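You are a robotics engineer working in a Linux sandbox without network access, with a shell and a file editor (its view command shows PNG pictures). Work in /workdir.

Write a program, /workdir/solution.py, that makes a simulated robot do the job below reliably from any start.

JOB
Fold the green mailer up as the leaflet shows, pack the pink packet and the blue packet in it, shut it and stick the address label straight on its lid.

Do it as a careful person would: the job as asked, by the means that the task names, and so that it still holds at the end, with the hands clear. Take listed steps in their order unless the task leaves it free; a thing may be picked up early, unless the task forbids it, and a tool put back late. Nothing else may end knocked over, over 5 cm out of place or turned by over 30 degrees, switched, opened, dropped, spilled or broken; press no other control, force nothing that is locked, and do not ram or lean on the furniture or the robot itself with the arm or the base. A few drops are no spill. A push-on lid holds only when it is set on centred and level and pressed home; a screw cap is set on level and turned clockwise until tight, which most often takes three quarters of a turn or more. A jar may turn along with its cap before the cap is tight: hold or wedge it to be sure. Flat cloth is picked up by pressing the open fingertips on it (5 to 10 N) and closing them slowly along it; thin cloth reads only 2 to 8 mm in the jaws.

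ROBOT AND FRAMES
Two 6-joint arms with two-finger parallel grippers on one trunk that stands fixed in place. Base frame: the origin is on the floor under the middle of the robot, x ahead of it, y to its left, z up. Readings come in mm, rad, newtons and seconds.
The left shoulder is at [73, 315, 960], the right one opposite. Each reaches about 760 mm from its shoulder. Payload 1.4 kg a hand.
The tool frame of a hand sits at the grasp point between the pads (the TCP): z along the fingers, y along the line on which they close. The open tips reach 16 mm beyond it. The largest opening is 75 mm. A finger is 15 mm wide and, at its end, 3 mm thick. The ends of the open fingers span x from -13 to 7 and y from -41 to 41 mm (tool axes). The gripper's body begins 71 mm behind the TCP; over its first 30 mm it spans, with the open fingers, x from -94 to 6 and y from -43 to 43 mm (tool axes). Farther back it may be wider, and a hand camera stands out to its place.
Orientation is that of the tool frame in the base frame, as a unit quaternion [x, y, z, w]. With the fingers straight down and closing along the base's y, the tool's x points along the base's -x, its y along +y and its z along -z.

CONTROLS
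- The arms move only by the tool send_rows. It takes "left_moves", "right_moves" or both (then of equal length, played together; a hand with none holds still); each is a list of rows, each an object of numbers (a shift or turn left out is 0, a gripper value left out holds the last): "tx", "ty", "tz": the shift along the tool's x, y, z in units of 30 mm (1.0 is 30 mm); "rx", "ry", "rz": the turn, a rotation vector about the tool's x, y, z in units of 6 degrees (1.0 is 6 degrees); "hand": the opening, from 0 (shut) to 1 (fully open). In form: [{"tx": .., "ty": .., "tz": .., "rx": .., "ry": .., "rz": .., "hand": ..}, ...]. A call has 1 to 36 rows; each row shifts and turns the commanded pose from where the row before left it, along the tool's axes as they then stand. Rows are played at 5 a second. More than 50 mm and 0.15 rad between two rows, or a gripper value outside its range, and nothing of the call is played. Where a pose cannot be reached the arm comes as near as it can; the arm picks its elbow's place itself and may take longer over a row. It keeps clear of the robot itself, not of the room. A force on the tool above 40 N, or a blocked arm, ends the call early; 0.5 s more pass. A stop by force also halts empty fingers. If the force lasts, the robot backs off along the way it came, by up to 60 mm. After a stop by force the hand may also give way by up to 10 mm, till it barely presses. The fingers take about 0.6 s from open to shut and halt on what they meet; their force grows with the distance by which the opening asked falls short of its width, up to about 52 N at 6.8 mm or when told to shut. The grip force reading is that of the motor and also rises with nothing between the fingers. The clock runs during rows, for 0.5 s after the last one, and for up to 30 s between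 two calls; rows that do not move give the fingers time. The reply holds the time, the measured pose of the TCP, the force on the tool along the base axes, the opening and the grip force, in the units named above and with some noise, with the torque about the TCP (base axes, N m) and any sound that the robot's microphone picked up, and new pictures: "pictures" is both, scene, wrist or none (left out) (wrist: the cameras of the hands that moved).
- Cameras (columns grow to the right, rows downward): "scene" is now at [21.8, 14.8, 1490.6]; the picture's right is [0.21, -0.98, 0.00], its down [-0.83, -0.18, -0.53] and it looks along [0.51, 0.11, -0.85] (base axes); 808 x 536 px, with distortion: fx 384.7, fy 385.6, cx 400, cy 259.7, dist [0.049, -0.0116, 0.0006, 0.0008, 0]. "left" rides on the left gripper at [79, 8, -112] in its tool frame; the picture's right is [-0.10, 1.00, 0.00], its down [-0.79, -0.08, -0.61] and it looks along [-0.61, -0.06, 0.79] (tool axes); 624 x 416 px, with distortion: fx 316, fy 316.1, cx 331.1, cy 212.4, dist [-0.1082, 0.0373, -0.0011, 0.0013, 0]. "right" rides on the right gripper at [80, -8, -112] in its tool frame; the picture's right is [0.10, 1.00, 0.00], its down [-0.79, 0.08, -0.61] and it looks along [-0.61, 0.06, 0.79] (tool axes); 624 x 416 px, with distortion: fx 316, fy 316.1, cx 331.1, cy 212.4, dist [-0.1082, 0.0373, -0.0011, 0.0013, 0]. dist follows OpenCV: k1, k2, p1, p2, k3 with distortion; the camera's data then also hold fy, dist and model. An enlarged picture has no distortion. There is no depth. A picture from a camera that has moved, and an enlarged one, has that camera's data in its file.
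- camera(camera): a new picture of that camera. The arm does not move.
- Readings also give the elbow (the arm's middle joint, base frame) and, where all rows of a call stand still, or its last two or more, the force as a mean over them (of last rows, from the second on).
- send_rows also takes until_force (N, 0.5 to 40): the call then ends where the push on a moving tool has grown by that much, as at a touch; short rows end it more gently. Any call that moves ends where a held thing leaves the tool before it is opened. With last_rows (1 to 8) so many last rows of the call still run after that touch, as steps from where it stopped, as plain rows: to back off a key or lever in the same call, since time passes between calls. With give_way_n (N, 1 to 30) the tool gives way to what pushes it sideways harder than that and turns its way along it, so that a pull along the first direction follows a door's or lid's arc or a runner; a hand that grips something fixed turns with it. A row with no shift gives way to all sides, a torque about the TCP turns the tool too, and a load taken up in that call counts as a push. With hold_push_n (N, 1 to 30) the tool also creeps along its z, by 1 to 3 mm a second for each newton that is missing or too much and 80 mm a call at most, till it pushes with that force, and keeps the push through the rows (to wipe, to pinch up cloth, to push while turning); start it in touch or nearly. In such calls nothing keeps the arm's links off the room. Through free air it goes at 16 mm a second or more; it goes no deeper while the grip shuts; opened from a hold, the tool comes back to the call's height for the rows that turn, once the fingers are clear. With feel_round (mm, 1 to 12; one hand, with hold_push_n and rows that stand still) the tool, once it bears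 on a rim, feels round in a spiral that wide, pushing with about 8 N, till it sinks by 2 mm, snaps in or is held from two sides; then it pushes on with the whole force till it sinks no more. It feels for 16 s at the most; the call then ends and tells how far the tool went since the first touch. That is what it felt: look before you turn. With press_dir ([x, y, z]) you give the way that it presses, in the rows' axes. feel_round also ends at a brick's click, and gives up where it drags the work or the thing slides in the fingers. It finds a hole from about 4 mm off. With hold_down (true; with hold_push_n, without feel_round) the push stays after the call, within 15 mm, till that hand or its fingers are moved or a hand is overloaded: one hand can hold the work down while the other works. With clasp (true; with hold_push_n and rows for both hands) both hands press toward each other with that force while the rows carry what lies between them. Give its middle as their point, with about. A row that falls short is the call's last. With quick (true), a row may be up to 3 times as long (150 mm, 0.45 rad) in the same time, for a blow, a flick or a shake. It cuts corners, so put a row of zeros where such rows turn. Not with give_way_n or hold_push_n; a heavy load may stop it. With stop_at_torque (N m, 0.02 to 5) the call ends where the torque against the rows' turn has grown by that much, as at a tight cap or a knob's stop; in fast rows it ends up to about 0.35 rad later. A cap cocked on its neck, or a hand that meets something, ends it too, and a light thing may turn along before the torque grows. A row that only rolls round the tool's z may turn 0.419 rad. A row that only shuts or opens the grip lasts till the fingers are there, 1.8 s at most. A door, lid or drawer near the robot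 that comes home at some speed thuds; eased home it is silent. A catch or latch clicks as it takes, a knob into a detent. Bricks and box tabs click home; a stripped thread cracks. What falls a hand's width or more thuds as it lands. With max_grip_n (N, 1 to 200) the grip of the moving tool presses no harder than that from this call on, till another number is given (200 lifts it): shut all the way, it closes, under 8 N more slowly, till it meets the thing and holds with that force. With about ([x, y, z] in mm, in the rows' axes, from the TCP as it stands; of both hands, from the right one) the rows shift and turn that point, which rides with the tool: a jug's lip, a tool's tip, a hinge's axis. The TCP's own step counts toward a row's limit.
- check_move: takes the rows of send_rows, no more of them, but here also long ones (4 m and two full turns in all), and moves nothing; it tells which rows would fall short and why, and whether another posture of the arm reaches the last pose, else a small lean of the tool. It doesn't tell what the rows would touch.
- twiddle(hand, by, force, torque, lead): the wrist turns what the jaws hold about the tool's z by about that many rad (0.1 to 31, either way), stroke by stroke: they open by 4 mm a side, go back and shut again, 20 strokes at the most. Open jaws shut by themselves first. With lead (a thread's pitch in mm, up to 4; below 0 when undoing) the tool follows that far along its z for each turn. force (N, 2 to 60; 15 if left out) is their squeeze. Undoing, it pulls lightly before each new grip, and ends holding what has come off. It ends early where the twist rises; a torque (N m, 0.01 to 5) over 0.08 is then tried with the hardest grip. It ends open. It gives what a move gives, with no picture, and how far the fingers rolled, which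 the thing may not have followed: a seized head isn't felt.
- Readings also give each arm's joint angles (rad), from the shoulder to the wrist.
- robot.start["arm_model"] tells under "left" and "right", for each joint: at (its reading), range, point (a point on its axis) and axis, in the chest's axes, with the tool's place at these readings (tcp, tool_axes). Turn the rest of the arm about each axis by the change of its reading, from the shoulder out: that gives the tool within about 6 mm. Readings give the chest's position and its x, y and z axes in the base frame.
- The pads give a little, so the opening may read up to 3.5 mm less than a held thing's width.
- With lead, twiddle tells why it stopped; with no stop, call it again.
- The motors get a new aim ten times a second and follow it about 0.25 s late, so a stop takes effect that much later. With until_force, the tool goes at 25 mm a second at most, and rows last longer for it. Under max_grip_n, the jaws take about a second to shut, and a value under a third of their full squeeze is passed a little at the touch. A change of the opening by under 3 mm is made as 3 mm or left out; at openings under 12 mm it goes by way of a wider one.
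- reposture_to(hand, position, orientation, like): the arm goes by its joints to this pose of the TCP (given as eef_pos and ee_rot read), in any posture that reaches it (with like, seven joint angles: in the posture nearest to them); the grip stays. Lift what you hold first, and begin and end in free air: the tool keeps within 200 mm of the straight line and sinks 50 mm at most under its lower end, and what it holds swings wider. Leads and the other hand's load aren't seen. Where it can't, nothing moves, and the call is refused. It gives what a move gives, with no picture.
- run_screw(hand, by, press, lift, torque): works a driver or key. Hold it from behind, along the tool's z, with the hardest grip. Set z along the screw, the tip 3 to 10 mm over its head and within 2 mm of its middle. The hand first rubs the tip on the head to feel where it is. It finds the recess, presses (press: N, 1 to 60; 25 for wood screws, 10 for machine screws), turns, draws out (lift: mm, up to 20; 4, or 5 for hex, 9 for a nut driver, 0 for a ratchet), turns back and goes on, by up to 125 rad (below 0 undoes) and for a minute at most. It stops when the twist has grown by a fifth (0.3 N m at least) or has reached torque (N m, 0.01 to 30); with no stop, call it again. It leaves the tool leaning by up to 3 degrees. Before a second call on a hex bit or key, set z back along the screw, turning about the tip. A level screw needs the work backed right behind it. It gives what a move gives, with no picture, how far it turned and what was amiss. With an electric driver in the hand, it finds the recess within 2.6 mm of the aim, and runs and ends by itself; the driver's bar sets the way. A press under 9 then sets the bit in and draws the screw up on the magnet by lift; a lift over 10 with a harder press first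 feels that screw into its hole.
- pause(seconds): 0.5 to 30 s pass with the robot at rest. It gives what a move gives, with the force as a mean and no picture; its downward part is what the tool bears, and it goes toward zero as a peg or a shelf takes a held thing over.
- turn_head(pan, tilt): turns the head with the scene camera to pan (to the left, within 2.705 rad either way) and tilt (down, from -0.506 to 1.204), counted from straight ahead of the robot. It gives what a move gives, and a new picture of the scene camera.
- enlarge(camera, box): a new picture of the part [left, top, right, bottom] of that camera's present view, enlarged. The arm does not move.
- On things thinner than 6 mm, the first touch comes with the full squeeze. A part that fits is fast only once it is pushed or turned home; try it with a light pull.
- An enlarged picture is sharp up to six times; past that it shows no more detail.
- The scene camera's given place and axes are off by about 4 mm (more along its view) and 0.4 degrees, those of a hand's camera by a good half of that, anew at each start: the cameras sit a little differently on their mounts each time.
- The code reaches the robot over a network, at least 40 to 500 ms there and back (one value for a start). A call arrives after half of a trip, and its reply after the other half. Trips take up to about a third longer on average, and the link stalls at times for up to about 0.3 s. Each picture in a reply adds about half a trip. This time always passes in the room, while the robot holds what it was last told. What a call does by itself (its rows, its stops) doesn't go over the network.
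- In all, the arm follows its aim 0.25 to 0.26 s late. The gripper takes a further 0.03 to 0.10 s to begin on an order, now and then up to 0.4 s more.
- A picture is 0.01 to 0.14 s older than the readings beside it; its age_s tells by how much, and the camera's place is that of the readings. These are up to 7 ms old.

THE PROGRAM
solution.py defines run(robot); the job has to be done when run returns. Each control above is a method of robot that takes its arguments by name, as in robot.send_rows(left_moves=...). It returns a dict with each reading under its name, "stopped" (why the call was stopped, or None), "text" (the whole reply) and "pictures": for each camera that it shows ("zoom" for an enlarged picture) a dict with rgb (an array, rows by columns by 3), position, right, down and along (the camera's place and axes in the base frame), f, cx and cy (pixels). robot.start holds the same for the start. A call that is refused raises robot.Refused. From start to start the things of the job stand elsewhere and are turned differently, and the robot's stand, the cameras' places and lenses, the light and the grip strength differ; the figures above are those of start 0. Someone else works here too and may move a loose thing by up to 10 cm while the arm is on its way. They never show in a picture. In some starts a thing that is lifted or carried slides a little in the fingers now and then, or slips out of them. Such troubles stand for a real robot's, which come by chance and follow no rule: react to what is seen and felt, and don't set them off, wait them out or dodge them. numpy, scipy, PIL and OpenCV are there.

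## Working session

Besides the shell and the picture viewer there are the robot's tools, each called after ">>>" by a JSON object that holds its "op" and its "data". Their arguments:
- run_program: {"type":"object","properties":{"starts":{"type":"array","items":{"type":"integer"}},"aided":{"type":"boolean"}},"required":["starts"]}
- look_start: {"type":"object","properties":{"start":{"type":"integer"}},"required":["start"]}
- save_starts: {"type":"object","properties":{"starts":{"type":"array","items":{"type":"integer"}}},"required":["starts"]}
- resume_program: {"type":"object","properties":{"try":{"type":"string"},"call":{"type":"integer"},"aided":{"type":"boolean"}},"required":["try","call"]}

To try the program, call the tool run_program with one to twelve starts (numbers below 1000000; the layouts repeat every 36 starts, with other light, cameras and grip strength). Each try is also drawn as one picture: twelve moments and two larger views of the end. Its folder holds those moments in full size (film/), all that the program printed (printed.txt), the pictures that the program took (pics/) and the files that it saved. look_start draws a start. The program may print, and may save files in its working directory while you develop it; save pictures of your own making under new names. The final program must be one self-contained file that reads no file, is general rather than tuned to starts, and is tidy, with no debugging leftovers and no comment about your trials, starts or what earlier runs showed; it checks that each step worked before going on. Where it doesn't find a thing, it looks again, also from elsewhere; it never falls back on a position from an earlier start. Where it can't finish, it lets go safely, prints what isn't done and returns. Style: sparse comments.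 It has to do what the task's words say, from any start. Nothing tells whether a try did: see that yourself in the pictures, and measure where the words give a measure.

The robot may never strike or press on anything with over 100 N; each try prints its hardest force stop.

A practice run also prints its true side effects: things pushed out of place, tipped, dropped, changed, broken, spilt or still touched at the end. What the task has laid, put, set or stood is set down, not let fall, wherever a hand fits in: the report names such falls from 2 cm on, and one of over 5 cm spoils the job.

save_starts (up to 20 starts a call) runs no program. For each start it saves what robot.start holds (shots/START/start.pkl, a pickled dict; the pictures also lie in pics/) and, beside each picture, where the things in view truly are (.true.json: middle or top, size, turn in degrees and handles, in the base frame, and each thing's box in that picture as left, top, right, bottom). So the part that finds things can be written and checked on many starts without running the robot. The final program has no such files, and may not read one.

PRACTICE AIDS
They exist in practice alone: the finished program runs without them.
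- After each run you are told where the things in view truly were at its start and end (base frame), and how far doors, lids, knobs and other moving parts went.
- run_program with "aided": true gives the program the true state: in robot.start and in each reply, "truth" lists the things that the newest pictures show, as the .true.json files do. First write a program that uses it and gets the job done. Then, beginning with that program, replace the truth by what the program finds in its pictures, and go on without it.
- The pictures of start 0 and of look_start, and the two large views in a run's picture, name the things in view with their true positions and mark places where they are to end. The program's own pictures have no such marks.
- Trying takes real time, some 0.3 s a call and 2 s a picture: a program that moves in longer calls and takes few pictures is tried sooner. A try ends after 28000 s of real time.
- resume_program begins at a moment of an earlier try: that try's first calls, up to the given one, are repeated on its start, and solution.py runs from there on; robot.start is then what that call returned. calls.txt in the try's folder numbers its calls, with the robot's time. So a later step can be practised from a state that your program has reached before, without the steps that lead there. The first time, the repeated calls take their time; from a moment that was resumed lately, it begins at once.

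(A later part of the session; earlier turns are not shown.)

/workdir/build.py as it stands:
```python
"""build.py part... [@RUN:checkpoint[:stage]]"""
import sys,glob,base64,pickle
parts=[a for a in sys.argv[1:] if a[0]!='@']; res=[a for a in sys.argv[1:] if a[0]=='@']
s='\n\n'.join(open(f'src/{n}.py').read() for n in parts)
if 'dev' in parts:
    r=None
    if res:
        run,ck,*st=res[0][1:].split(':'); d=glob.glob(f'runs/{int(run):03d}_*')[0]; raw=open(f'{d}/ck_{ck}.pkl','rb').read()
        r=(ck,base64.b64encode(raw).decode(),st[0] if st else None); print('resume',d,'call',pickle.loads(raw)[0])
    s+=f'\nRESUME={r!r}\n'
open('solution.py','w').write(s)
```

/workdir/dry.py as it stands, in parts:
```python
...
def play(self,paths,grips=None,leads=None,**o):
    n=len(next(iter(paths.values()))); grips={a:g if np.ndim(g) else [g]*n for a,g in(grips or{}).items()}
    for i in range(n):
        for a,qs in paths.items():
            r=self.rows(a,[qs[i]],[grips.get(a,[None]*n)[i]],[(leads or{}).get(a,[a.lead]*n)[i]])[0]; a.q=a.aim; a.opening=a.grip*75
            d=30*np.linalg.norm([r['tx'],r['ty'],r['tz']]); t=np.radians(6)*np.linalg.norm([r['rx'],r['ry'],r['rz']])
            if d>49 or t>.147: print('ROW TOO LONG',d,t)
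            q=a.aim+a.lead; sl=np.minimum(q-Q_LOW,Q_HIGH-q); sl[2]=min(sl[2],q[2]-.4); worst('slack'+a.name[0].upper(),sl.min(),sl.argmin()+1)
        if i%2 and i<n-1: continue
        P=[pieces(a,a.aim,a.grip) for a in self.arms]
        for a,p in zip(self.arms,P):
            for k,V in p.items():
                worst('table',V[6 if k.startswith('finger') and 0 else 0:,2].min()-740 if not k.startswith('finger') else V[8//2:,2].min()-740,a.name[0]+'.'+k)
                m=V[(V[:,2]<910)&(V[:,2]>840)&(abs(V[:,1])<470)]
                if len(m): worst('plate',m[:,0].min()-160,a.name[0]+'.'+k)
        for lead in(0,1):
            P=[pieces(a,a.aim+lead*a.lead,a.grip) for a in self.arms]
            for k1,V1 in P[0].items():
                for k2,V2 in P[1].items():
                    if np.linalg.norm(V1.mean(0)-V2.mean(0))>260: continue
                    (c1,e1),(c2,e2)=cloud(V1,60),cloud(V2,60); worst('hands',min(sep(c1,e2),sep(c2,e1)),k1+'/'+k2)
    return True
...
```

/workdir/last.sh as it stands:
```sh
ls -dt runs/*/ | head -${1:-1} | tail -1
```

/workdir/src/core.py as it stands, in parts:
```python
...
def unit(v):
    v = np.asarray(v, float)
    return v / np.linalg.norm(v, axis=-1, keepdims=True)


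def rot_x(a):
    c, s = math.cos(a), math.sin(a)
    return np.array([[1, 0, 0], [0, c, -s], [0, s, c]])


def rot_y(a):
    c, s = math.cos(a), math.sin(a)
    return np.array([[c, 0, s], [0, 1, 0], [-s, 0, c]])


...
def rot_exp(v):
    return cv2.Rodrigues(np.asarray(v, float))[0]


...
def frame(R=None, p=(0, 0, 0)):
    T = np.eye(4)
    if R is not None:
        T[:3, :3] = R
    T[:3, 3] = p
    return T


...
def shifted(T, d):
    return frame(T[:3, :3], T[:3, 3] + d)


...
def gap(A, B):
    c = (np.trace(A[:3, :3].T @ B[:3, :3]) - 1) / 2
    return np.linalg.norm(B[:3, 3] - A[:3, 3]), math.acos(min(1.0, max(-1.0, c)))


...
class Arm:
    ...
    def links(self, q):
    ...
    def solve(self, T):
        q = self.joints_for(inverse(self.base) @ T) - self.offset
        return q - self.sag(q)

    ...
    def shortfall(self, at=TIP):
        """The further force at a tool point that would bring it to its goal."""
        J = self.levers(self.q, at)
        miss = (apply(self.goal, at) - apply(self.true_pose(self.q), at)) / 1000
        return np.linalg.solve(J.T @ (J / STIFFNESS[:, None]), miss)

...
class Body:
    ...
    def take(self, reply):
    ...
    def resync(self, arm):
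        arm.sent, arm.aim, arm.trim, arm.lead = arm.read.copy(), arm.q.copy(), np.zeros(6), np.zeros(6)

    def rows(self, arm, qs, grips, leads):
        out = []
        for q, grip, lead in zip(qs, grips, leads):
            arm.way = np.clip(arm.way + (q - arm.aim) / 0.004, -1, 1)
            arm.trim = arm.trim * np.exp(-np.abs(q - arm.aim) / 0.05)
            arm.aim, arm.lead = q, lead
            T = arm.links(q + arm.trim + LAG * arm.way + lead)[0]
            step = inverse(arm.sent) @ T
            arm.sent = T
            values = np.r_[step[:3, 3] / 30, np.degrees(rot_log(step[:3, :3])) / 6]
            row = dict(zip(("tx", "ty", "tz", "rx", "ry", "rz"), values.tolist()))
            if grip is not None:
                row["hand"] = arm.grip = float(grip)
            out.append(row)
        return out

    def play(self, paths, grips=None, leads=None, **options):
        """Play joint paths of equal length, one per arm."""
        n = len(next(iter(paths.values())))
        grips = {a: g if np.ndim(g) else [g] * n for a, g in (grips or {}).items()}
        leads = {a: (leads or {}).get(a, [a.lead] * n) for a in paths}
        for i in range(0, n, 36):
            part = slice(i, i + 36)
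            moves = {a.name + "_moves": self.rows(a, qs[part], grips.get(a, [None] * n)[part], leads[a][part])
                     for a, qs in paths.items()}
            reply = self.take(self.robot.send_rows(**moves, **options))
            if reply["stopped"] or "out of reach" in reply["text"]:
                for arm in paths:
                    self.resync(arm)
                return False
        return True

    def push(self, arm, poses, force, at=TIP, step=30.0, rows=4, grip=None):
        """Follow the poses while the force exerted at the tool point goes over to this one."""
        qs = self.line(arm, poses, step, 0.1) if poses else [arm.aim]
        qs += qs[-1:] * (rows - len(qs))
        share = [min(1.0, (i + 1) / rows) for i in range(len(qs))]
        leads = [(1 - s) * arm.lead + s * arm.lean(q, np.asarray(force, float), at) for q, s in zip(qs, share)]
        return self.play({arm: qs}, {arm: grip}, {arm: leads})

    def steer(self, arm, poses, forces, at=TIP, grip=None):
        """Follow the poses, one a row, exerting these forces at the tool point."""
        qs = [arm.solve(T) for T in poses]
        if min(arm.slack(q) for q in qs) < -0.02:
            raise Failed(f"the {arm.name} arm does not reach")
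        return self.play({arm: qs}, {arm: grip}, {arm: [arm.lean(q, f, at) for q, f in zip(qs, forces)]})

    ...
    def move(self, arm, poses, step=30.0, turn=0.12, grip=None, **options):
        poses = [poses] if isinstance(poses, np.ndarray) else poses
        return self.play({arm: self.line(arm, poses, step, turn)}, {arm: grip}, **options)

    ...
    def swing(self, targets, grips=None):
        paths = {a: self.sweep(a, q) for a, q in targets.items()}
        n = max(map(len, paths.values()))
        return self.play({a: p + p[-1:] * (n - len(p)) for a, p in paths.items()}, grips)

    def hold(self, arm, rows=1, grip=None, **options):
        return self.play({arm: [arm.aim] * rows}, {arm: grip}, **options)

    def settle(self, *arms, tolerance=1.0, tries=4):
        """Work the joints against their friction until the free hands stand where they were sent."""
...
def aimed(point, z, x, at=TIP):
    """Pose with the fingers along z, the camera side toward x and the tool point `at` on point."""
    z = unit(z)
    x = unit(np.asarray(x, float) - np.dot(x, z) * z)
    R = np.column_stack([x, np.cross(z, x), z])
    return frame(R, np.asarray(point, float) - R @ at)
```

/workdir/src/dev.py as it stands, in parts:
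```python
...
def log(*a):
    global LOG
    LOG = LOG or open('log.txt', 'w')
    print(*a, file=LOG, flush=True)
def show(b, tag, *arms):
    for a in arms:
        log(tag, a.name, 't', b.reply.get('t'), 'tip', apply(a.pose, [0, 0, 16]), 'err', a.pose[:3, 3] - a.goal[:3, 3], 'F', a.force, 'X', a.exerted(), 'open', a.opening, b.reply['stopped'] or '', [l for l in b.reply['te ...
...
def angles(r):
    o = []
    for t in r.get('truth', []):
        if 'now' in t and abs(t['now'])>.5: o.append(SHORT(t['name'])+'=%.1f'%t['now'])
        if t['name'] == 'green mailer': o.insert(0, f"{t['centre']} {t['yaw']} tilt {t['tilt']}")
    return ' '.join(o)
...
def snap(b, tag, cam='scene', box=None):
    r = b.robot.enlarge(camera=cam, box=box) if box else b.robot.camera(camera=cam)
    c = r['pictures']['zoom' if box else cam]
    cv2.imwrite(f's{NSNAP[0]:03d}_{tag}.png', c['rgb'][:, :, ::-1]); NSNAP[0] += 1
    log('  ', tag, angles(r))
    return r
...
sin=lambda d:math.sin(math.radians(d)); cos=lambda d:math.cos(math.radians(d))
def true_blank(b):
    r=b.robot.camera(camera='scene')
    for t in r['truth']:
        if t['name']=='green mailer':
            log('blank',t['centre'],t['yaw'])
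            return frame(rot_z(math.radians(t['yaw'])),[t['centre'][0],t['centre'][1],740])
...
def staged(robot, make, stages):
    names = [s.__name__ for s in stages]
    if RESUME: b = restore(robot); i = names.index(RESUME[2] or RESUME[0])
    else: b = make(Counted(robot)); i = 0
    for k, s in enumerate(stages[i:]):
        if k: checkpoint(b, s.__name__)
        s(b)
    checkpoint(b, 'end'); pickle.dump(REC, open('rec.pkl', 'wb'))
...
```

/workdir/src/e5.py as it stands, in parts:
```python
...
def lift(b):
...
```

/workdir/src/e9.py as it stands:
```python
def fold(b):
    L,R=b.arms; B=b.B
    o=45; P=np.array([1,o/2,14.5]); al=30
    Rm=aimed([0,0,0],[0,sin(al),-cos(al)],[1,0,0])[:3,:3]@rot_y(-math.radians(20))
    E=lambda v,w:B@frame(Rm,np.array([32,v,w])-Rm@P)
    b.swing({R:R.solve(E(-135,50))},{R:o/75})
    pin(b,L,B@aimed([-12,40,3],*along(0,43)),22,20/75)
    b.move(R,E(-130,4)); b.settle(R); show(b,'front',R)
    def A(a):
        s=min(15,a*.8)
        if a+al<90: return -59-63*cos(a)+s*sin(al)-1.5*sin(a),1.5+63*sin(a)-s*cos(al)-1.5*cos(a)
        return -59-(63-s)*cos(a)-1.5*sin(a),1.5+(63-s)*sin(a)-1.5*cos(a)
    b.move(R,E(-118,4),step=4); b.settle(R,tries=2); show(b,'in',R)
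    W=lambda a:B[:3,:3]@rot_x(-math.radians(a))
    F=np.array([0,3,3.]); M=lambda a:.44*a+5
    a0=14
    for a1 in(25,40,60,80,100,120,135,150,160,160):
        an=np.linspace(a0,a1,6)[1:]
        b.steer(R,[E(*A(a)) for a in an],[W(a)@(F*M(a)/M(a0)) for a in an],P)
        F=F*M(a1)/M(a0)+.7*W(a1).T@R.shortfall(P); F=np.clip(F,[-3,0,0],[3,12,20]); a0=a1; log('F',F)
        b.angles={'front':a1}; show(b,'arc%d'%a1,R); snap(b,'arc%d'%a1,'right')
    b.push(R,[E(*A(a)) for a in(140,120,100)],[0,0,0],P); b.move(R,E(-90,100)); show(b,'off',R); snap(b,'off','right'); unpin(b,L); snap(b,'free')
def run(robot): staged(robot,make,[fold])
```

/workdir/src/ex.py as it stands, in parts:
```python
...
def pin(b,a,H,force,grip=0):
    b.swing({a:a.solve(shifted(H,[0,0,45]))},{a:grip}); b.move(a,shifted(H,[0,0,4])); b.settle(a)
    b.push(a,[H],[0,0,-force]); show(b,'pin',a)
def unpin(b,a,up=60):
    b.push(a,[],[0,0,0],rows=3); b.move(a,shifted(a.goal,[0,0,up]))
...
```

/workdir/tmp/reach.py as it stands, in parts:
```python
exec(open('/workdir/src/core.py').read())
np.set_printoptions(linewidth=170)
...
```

```bash
cd /workdir && python3 - <<'EOF'
s=open('src/e9.py').read()
s=s.replace("o=45;","o=26;").replace("[32,v,w]","[36,v,w]").replace("[-12,40,3]","[-16,42,3]").replace("20/75)","14/75)").replace("(140,120,100)],[0,0,0],P)","(140,120,100)],[0,0,0],P,step=10,rows=8)")
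open('src/e9.py','w').write(s)
EOF
python3 build.py core blank dev cal25 ex e9 @30:end:fold && python3 dry.py | cut -c1-200 | sed -n '3,5p;11,20p'
```

```text
resume runs/030_start25 call 95
in: slackR=0.54(3) table=18(l.camera) plate=23(r.wrist) hands=50(body/finger-1) [l.finger+1~back:2] [r.finger+1~front:-0]
arc25: slackR=0.60(3) table=18(l.camera) plate=37(r.wrist) hands=42(body/finger+1) [l.finger+1~back:2] [r.finger+1~front:-0]
arc40: slackR=0.62(3) table=18(l.camera) plate=49(r.wrist) hands=47(body/finger+1) [l.finger+1~back:2] [r.finger+1~front:-0]
arc150: slackR=0.76(3) table=18(l.camera) plate=149(r.body) hands=10(body/finger-1) [l.finger+1~back:2] [r.finger+1~front:-1]
arc160: slackR=0.76(3) table=18(l.camera) plate=141(r.wrist) hands=8(body/finger-1) [l.finger+1~back:2] [r.finger+1~front:-1]
arc160: slackR=0.76(3) table=18(l.camera) plate=142(r.wrist) hands=8(body/finger-1) [l.finger+1~back:2] [r.finger+1~front:-1]
off: slackR=0.74(3) table=18(l.camera) plate=108(r.finger+1) hands=11(body/finger-1) [l.finger+1~back:2]
== end: slackL=0.90(5) table=18(l.camera) plate=108(r.finger+1) hands=63(body/finger-1)
```

>>> {"op": "resume_program", "data": {"try": "runs/030_start25", "call": 95, "aided": true}}

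```text
start 25: the program crashed; ended at 130 s after 10 calls; force stops 0; side effects: order box is still touched; picture: runs/035_start25/film.png
truly, at the start (base frame, mm): green mailer middle [390.0, -9.0, 742.0], turned -90.0 degrees; pink packet middle [367.0, 291.0, 749.0], turned -114.0 degrees; green mailer inside top [394.0, -9.0, 743.0], turned -90.0 degrees; blue packet middle [596.0, 221.0, 749.0], turned 99.0 degrees; address label middle [543.0, -362.0, 815.0], turned -86.0 degrees; green mailer right front ear middle [301.0, -120.0, 742.0], turned to -0.0 degrees (shut 90.0, open 0.0); green mailer right outer wall middle [390.0, -129.0, 742.0], turned to 0.0 degrees (shut 90.0, open 0.0); green mailer right wall top middle [390.0, -163.0, 742.0], turned to -0.0 degrees (shut 90.0, open 0.0); green mailer right inner wall middle [390.0, -198.0, 742.0], turned to -0.0 degrees (shut 90.0, open 0.0); green mailer front wall middle [300.0, -9.0, 742.0], turned to -0.0 degrees (shut 90.0, open 0.0); green mailer left front ear middle [301.0, 102.0, 742.0], turned to 0.0 degrees (shut 90.0, open 0.0); green mailer right back ear middle [479.0, -120.0, 742.0], turned to -0.0 degrees (shut 90.0, open 0.0); green mailer left wall top middle [390.0, 146.0, 742.0], turned to -0.0 degrees (shut 90.0, open 0.0); green mailer left outer wall middle [390.0, 111.0, 742.0], turned to 0.0 degrees (shut 90.0, open 0.0); green mailer left inner wall middle [390.0, 181.0, 742.0], turned to -0.0 degrees (shut 90.0, open 0.0); green mailer back wall middle [481.0, -8.0, 742.0], turned to -0.1 degrees (shut 90.0, open 0.0)
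truly, at the end (base frame, mm): green mailer middle [430.0, -9.0, 741.0], turned -89.0 degrees; pink packet middle [367.0, 291.0, 749.0], turned -114.0 degrees; green mailer inside top [434.0, -9.0, 743.0], turned -89.0 degrees; blue packet middle [596.0, 221.0, 749.0], turned 99.0 degrees; address label middle [543.0, -362.0, 815.0], turned -86.0 degrees; green mailer front wall middle [341.0, -10.0, 747.0], turned to 10.5 degrees (shut 90.0, open 0.0); green mailer back wall middle [521.0, -8.0, 741.0], turned to 0.0 degrees (shut 90.0, open 0.0); green mailer right front ear middle [343.0, -121.0, 747.0], turned to 0.0 degrees (shut 90.0, open 0.0); green mailer left back ear middle [519.0, 103.0, 742.0], turned to 0.0 degrees (shut 90.0, open 0.0); green mailer left outer wall middle [429.0, 111.0, 742.0], turned to 0.1 degrees (shut 90.0, open 0.0); green mailer left wall top middle [429.0, 146.0, 742.0], turned to -0.0 degrees (shut 90.0, open 0.0); green mailer right outer wall middle [432.0, -129.0, 742.0], turned to 0.0 degrees (shut 90.0, open 0.0); green mailer lid middle [610.0, -8.0, 741.0], turned to -0.0 degrees (shut 90.0, open 0.0); green mailer right back ear middle [521.0, -120.0, 742.0], turned to 0.0 degrees (shut 90.0, open 0.0); green mailer left front ear middle [341.0, 101.0, 747.0], turned to 0.0 degrees (shut 90.0, open 0.0); green mailer left lid wing middle [610.0, 93.0, 742.0], turned to 0.0 degrees (shut 90.0, open 0.0)
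truly, parts that move: green mailer right front ear turns from 90 (shut) to 0 (open) degrees: -0 at the start, -0 to -0 on the way, 0 at the end; green mailer right outer wall turns from 90 (shut) to 0 (open) degrees: 0 at the start, 0 to 0 on the way, 0 at the end; green mailer right wall top turns from 90 (shut) to 0 (open) degrees: -0 at the start, -0 to -0 on the way, -0 at the end; green mailer right inner wall turns from 90 (shut) to 0 (open) degrees: -0 at the start, -0 to -0 on the way, -0 at the end; green mailer front wall turns from 90 (shut) to 0 (open) degrees: -0 at the start, -0 to 10.5 on the way, 10.5 at the end; green mailer left front ear turns from 90 (shut) to 0 (open) degrees: 0 at the start, 0 to 0 on the way, 0 at the end; green mailer right back ear turns from 90 (shut) to 0 (open) degrees: -0 at the start, -0 to -0 on the way, 0 at the end; green mailer left wall top turns from 90 (shut) to 0 (open) degrees: -0 at the start, -0 to -0 on the way, -0 at the end
Traceback (most recent call last):
  File "solution.py", line 505, in run
    def run(robot): staged(robot,make,[fold])
                    ~~~~~~^^^^^^^^^^^^^^^^^^^
  File "solution.py", line 439, in staged
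    s(b)
    ~^^^
  File "solution.py", line 501, in fold
    b.steer(R,[E(*A(a)) for a in an],[W(a)@(F*M(a)/M(a0)) for a in an],P)
    ~~~~~~~^^^^^^^^^^^^^^^^^^^^^^^^^^^^^^^^^^^^^^^^^^^^^^^^^^^^^^^^^^^^^^
  File "solution.py", line 261, in steer
    return self.play({arm: qs}, {arm: grip}, {arm: [arm.lean(q, f, at) for q, f in zip(qs, forces)]})
           ~~~~~~~~~^^^^^^^^^^^^^^^^^^^^^^^^^^^^^^^^^^^^^^^^^^^^^^^^^^^^^^^^^^^^^^^^^^^^^^^^^^^^^^^^^
  File "solution.py", line 241, in play
    reply = self.take(self.robot.send_rows(**moves, **options))
                      ~~~~~~~~~~~~~~~~~~~~^^^^^^^^^^^^^^^^^^^^
  File "solution.py", line 419, in call
    return f(**k)
Refused: row 1 steps farther than a row can; nothing moved
```

```bash
cd /workdir && d=$(sh last.sh) && grep -v " left t" $d/log.txt | sed 's/tilt 0//; s/open .*//'
```

```text
front right t 127.9 tip [312.3 -44.6 750.1] err [-0.1  1.   0.5] F [-1.6 -1.2  0.6] X [ 2.6  1.3 -4.5] 
in right t 130.2 tip [325.4 -46.5 749.4] err [ 1.  -1.  -0.2] F [ 0.6  1.  -0.2] X [-2.4 -1.4  3.4] 
```

```bash
cd /workdir && python3 - <<'EOF'
s=open('src/core.py').read()
i=s.index("    def play(self"); j=s.index("    def push(self")
s=s[:i]+'''    def parted(self, paths, grips, leads):
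        """Each arm's (joints, grip, lead) row by row, with long steps cut up."""
        n = len(next(iter(paths.values())))
        steps = {a: [(a.aim, None, a.lead)] for a in paths}
        for i in range(n):
            ends = {a: (qs[i], leads[a][i] if a in leads else a.lead) for a, qs in paths.items()}
            starts = {a: steps[a][-1] for a in paths}
            sizes = [gap(a.links(starts[a][0] + starts[a][2])[0], a.links(q + lead)[0]) for a, (q, lead) in ends.items()]
            parts = max(1, *(math.ceil(max(d / 36, turn / 0.11)) for d, turn in sizes))
            for arm, (q, lead) in ends.items():
                q0, _, lead0 = starts[arm]
                grip = grips[arm][i] if np.ndim(grips.get(arm)) else grips.get(arm)
                steps[arm] += [(q0 + (q - q0) * k / parts, grip, lead0 + (lead - lead0) * k / parts)
                               for k in range(1, parts + 1)]
        return {a: rows[1:] for a, rows in steps.items()}

    def play(self, paths, grips=None, leads=None, **options):
        """Play joint paths of equal length, one per arm."""
        steps = self.parted(paths, grips or {}, leads or {})
        for i in range(0, len(next(iter(steps.values()))), 36):
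            moves = {a.name + "_moves": self.rows(a, rows[i:i + 36]) for a, rows in steps.items()}
            reply = self.take(self.robot.send_rows(**moves, **options))
            if reply["stopped"] or "out of reach" in reply["text"]:
                for arm in paths:
                    self.resync(arm)
                return False
        return True

'''+s[j:]
s=s.replace('''    def rows(self, arm, qs, grips, leads):
        out = []
        for q, grip, lead in zip(qs, grips, leads):''','''    def rows(self, arm, steps):
        out = []
        for q, grip, lead in steps:''')
open('src/core.py','w').write(s)
s=open('dry.py').read()
s=s.replace("n=len(next(iter(paths.values()))); grips={a:g if np.ndim(g) else [g]*n for a,g in(grips or{}).items()}","st=self.parted(paths,grips or{},leads or{}); n=len(next(iter(st.values())))")
s=s.replace("r=self.rows(a,[qs[i]],[grips.get(a,[None]*n)[i]],[(leads or{}).get(a,[a.lead]*n)[i]])[0]","r=self.rows(a,[st[a][i]])[0]")
open('dry.py','w').write(s)
EOF
python3 build.py core blank dev cal25 ex e9 @30:end:fold && python3 dry.py | cut -c1-200 | tail -1
```

```text
resume runs/030_start25 call 95
== end: slackL=0.90(5) table=18(l.camera) plate=108(r.finger+1) hands=55(body/finger-1)
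```

>>> {"op": "resume_program", "data": {"try": "runs/030_start25", "call": 95, "aided": true}}

```text
start 25: the program ran to its end; ended at 162 s after 39 calls; force stops 0; side effects: none; picture: runs/036_start25/film.png
truly, at the start (base frame, mm): green mailer middle [390.0, -9.0, 742.0], turned -90.0 degrees; pink packet middle [367.0, 291.0, 749.0], turned -114.0 degrees; green mailer inside top [394.0, -9.0, 743.0], turned -90.0 degrees; blue packet middle [596.0, 221.0, 749.0], turned 99.0 degrees; address label middle [543.0, -362.0, 815.0], turned -86.0 degrees; green mailer right front ear middle [301.0, -120.0, 742.0], turned to -0.0 degrees (shut 90.0, open 0.0); green mailer right outer wall middle [390.0, -129.0, 742.0], turned to 0.0 degrees (shut 90.0, open 0.0); green mailer right wall top middle [390.0, -163.0, 742.0], turned to -0.0 degrees (shut 90.0, open 0.0); green mailer right inner wall middle [390.0, -198.0, 742.0], turned to -0.0 degrees (shut 90.0, open 0.0); green mailer front wall middle [300.0, -9.0, 742.0], turned to -0.0 degrees (shut 90.0, open 0.0); green mailer left front ear middle [301.0, 102.0, 742.0], turned to 0.0 degrees (shut 90.0, open 0.0); green mailer right back ear middle [479.0, -120.0, 742.0], turned to -0.0 degrees (shut 90.0, open 0.0); green mailer left wall top middle [390.0, 146.0, 742.0], turned to -0.0 degrees (shut 90.0, open 0.0); green mailer left outer wall middle [390.0, 111.0, 742.0], turned to 0.0 degrees (shut 90.0, open 0.0); green mailer left inner wall middle [390.0, 181.0, 742.0], turned to -0.0 degrees (shut 90.0, open 0.0); green mailer back wall middle [481.0, -8.0, 742.0], turned to -0.1 degrees (shut 90.0, open 0.0)
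truly, at the end (base frame, mm): green mailer middle [439.0, -13.0, 741.0], turned -85.0 degrees; pink packet middle [367.0, 291.0, 749.0], turned -114.0 degrees; green mailer inside top [443.0, -13.0, 743.0], turned -85.0 degrees; blue packet middle [596.0, 221.0, 749.0], turned 99.0 degrees; address label middle [543.0, -362.0, 815.0], turned -86.0 degrees; green mailer back wall middle [529.0, -5.0, 742.0], turned to 0.0 degrees (shut 90.0, open 0.0); green mailer front wall middle [376.0, -19.0, 772.0], turned to 82.9 degrees (shut 90.0, open 0.0); green mailer right front ear middle [381.0, -129.0, 771.0], turned to -11.4 degrees (shut 90.0, open 0.0); green mailer left outer wall middle [428.0, 107.0, 742.0], turned to 0.1 degrees (shut 90.0, open 0.0); green mailer left back ear middle [518.0, 106.0, 742.0], turned to 0.2 degrees (shut 90.0, open 0.0); green mailer left front ear middle [362.0, 91.0, 771.0], turned to -11.4 degrees (shut 90.0, open 0.0); green mailer left wall top middle [425.0, 141.0, 742.0], turned to -0.0 degrees (shut 90.0, open 0.0); green mailer lid middle [618.0, 3.0, 742.0], turned to -0.0 degrees (shut 90.0, open 0.0); green mailer right back ear middle [538.0, -116.0, 742.0], turned to 0.0 degrees (shut 90.0, open 0.0); green mailer right outer wall middle [450.0, -133.0, 742.0], turned to 0.1 degrees (shut 90.0, open 0.0); green mailer left lid wing middle [610.0, 103.0, 742.0], turned to 0.0 degrees (shut 90.0, open 0.0)
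truly, parts that move: green mailer right front ear turns from 90 (shut) to 0 (open) degrees: -0 at the start, -29.6 to -0 on the way, -11.4 at the end; green mailer right outer wall turns from 90 (shut) to 0 (open) degrees: 0 at the start, 0 to 0.5 on the way, 0.1 at the end; green mailer right wall top turns from 90 (shut) to 0 (open) degrees: -0 at the start, -0 to -0 on the way, -0 at the end; green mailer right inner wall turns from 90 (shut) to 0 (open) degrees: -0 at the start, -0 to -0 on the way, -0 at the end; green mailer front wall turns from 90 (shut) to 0 (open) degrees: -0 at the start, -0 to 147.7 on the way, 82.9 at the end; green mailer left front ear turns from 90 (shut) to 0 (open) degrees: 0 at the start, -29.6 to 0 on the way, -11.4 at the end; green mailer right back ear turns from 90 (shut) to 0 (open) degrees: -0 at the start, -0 to -0 on the way, 0 at the end; green mailer left wall top turns from 90 (shut) to 0 (open) degrees: -0 at the start, -0 to -0 on the way, -0 at the end
```

```bash
cd /workdir && d=$(sh last.sh) && grep -v " left t" $d/log.txt | sed 's/tilt 0//; s/open .*//'
```

```text
front right t 133.1 tip [312.4 -44.3 749.5] err [-0.   1.3 -0.1] F [ 0.3  1.8 -0.9] X [-1.1 -0.7  1.1] 
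in right t 136.2 tip [314.5 -46.4 747.7] err [-9.4 -0.9 -1.6] F [-13.9  -3.5  16.8] X [ 14.6   5.6 -17.4] 
F [0.4 0.5 5.3]
arc25 right t 138.1 tip [342.9 -47.2 762.4] err [ 9.3 -1.8  2.8] F [-5.5 -0.3 -2.1] X [5.8 0.4 1.2] 
   arc25 [432.0, -9.0, 741.0] -89.0  fwal=28.3
F [1.1 0.  6.1]
arc40 right t 139.9 tip [364.  -45.2 787.3] err [21.1  0.1 13.2] F [-3.8 -0.9 -4.9] X [ 2.1 -0.   4.2] 
   arc40 [432.0, -9.0, 742.0] -89.0  fwal=57.8
F [1.3 0.  4.8]
arc60 right t 141.8 tip [382.9 -53.2 800.2] err [23.4 -7.8 11.7] F [-3.3 -0.7 -4.8] X [ 0.8 -0.9  6.7] 
   arc60 [439.0, -13.0, 742.0] -85.0  fwal=75.3
F [0.7 0.  3.8]
arc80 right t 143.6 tip [386.9 -53.2 799.7] err [12.6 -8.2  5.4] F [-4.8 -1.1 -1.3] X [ 4.2 -0.1  0.7] 
   arc80 [439.0, -13.0, 741.0] -85.0  fwal=81.3
F [-0.1  0.3  3.5]
arc100 right t 145.5 tip [399.1 -50.9 799. ] err [ 8.3 -6.3  4.2] F [-6.2 -1.3  1.9] X [ 4.3  0.7 -2.6] 
   arc100 [439.0, -13.0, 741.0] -85.0  fwal=96.8
F [-0.5  0.2  3.7]
arc120 right t 147.3 tip [404.7 -49.4 785.8] err [-1.4 -5.1 -3.4] F [-5.1 -1.5  2.2] X [ 4.1  0.9 -3.4] 
   arc120 [439.0, -13.0, 741.0] -85.0  fwal=106.7
F [-1.3  0.1  5. ]
arc135 right t 149.2 tip [412.7 -48.1 779. ] err [-3.4 -4.2 -2.9] F [-4.3 -1.9  3.8] X [ 4.8  1.8 -5. ] 
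   arc135 [439.0, -13.0, 741.0] -85.0  fwal=122.5
F [-2.7  0.   9.1]
arc150 right t 151.1 tip [419.4 -45.9 773. ] err [-4.6 -2.1  0.8] F [-6.6 -3.1  9.5] X [  7.6   3.9 -10.5] 
   arc150 [439.0, -13.0, 741.0] -85.0  fwal=136.7 rfear=-3.8 lfear=-3.8
F [-3.   0.  15.6]
arc160 right t 152.9 tip [421.7 -45.6 768. ] err [-6.1 -1.8  3.3] F [-7.  -5.2 17.1] X [ 10.5   6.3 -17.5] 
   arc160 [439.0, -13.0, 741.0] -85.0  fwal=143.7 rfear=-19.1 lfear=-19.1
F [-3.   0.  18.7]
arc160 right t 154.8 tip [421.7 -45.2 764.2] err [-5.9 -1.3 -0.4] F [-8.2 -3.2 19.9] X [ 11.3   5.7 -20.9] 
   arc160 [439.0, -13.0, 741.0] -85.0  fwal=147.7 rfear=-29.6 lfear=-29.6
off right t 158.5 tip [354.3 -47.6 844.2] err [ 1.9 -2.7 -1.4] F [ 1.6  1.5 -0.8] X [-4.1 -2.1  5.8] 
   off [439.0, -13.0, 741.0] -85.0  fwal=82.9 rfear=-11.4 lfear=-11.4
   free [439.0, -13.0, 741.0] -85.0  fwal=82.9 rfear=-11.4 lfear=-11.4
== ck end call 134 t 161.6
```

```bash
cd /workdir
cat > src/e10.py <<'EOF'
UP=np.array([0,0,1.])
def turn(axis,deg): return rot_exp(math.radians(deg)*unit(axis))
def edge_lift(b,a,crease,out,length,cam,pitch=0,top=32,H=24,N=14):
    B=b.B; out=np.array(out,float); crease=np.array(crease,float); axis=np.cross(out,UP)
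    R0=aimed([0,0,0],-UP,cam)[:3,:3]@rot_y(-math.radians(pitch)); s=np.sign(R0[:,1]@out)
    o=min(72,length+10); x=1+min(4,pitch/4)
    IN=np.array([x,-s*(o/2+1),14.5]); OUT=np.array([x,s*o/2,14.5])
    def pose(t,p,at): Rm=turn(axis,t)@R0; return B@frame(Rm,p-Rm@at)
    O=lambda d,w:pose(-8,crease+out*(length+d)+UP*w,OUT)
    E=lambda t,w=3:pose(t,crease+out*(length-4-o)+UP*w,IN)
    b.swing({a:a.solve(O(8,40))},{a:o/75}); b.move(a,O(8,5)); b.settle(a)
    b.move(a,O(7,1)); b.settle(a,tries=2); b.move(a,O(-3,1),step=2); b.settle(a,tries=2); show(b,'nudged',a)
    b.move(a,E(-2.5),turn=.02); b.push(a,[E(-2.5)],[0,0,-H],IN+[0,s*6,0]); show(b,'down',a)
    b.hold(a,3,0,max_grip_n=N); show(b,'shut',a)
    b.push(a,[E(t) for t in np.arange(1,top+.1,3)],[0,0,-H],IN); show(b,'up',a); snap(b,'up',a.name)
    b.hold(a,2,min(1,(o+4)/75)); b.push(a,[E(top-8,6)],[0,0,0],rows=3); b.play({a:[a.solve(E(10,45))]},{a:1},max_grip_n=200); snap(b,'free',a.name)
def wing(b):
    L,R=b.arms
    b.swing({R:R.solve(b.B@aimed([120,-80,120],[-.4,.4,-.7],[1,1,0]))})
    edge_lift(b,L,[-77.3,190,0],[-1,0,0],53.4,[0,-1,0],pitch=22); b.B=true_blank(b)
def back(b):
    L,R=b.arms; B=b.B; b.angles={('wing',-1):13}
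    pin(b,R,B@aimed([-5,-42,3],[-sin(52)*.75,sin(52)*.66,-cos(52)],[.66,.75,0]),18)
    el=30; o=50; yaw=10
    z=np.array([cos(el)*cos(yaw),cos(el)*sin(yaw),-sin(el)])
    R0=aimed([0,0,0],z,[0,-1,0])[:3,:3]; s=-np.sign(R0[2,1]); P=np.array([1,s*o/2,14.5])
    def Fk(th,u,rho=72,below=1.5,roll=None):
        Rm=turn(z,min(th,112) if roll is None else roll)@R0
        p=np.array([u,59,1.5])+turn([1,0,0],th)@[0,rho,-below]
        return B@frame(Rm,p-Rm@P)
    def G(u,v,w,roll): Rm=turn(z,roll)@R0; return B@frame(Rm,np.array([u,v,w])-Rm@P)
    b.swing({L:L.solve(G(-150,185,60,0))},{L:o/75}); b.move(L,G(-142,185,5,0)); b.settle(L); show(b,'before',L)
    b.move(L,[G(-122,185,5,0),G(-108,175,10,5)],step=3); b.angles={'back':6,('wing',-1):22}; show(b,'in',L); snap(b,'in','left')
    b.move(L,[G(-92,155,22,12),Fk(25,-72)],step=5,turn=.04); b.angles={'back':28,('wing',-1):22}; show(b,'in2',L); snap(b,'in2','left')
    a0=25; F=np.array([0,0.5,1.]); M=lambda a:.44*a+5; W=lambda a:B[:3,:3]@rot_x(math.radians(a))
    for a1 in(45,70,95,120,140,140):
        an=np.linspace(a0,a1,6)[1:]
        b.steer(L,[Fk(a,-68) for a in an],[W(a)@(F*M(a)/M(a0)) for a in an],P)
        F=F*M(a1)/M(a0)+.6*W(a1).T@L.shortfall(P); F=np.clip(F,[-2,-5,0],[2,2,9]); a0=a1; log('F',F)
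        b.angles={'back':a1,('wing',-1):13}; show(b,'arc%d'%a1,L); snap(b,'arc%d'%a1)
    b.robot.pause(seconds=30); snap(b,'dwell')
    b.push(L,[Fk(a,-68) for a in(130,120,110,100,90,80,75)],[0,0,0],P,rows=7); b.angles['back']=82
    T=Fk(75,-68); b.move(L,shifted(T,-70*T[:3,2])); show(b,'out',L); snap(b,'out'); unpin(b,R); snap(b,'free'); b.B=true_blank(b)
def run(robot): staged(robot,make,[wing,back])
EOF
python3 build.py core blank dev cal25 ex e10 @28:edge:wing && python3 dry.py in2 arc95 arc140| cut -c1-250
```

```text
resume runs/028_start25 call 5Traceback (most recent call last):
  File "/workdir/dry.py", line 92, in <module>
    try: G['run'](Fake())
         ~~~~~~~~^^^^^^^^
  File "<string>", line 538, in run
  File "<string>", line 451, in staged
  File "<string>", line 514, in wing
  File "<string>", line 505, in edge_lift
  File "<string>", line 289, in move
  File "<string>", line 284, in line
sol.Failed: the left arm does not reach
```

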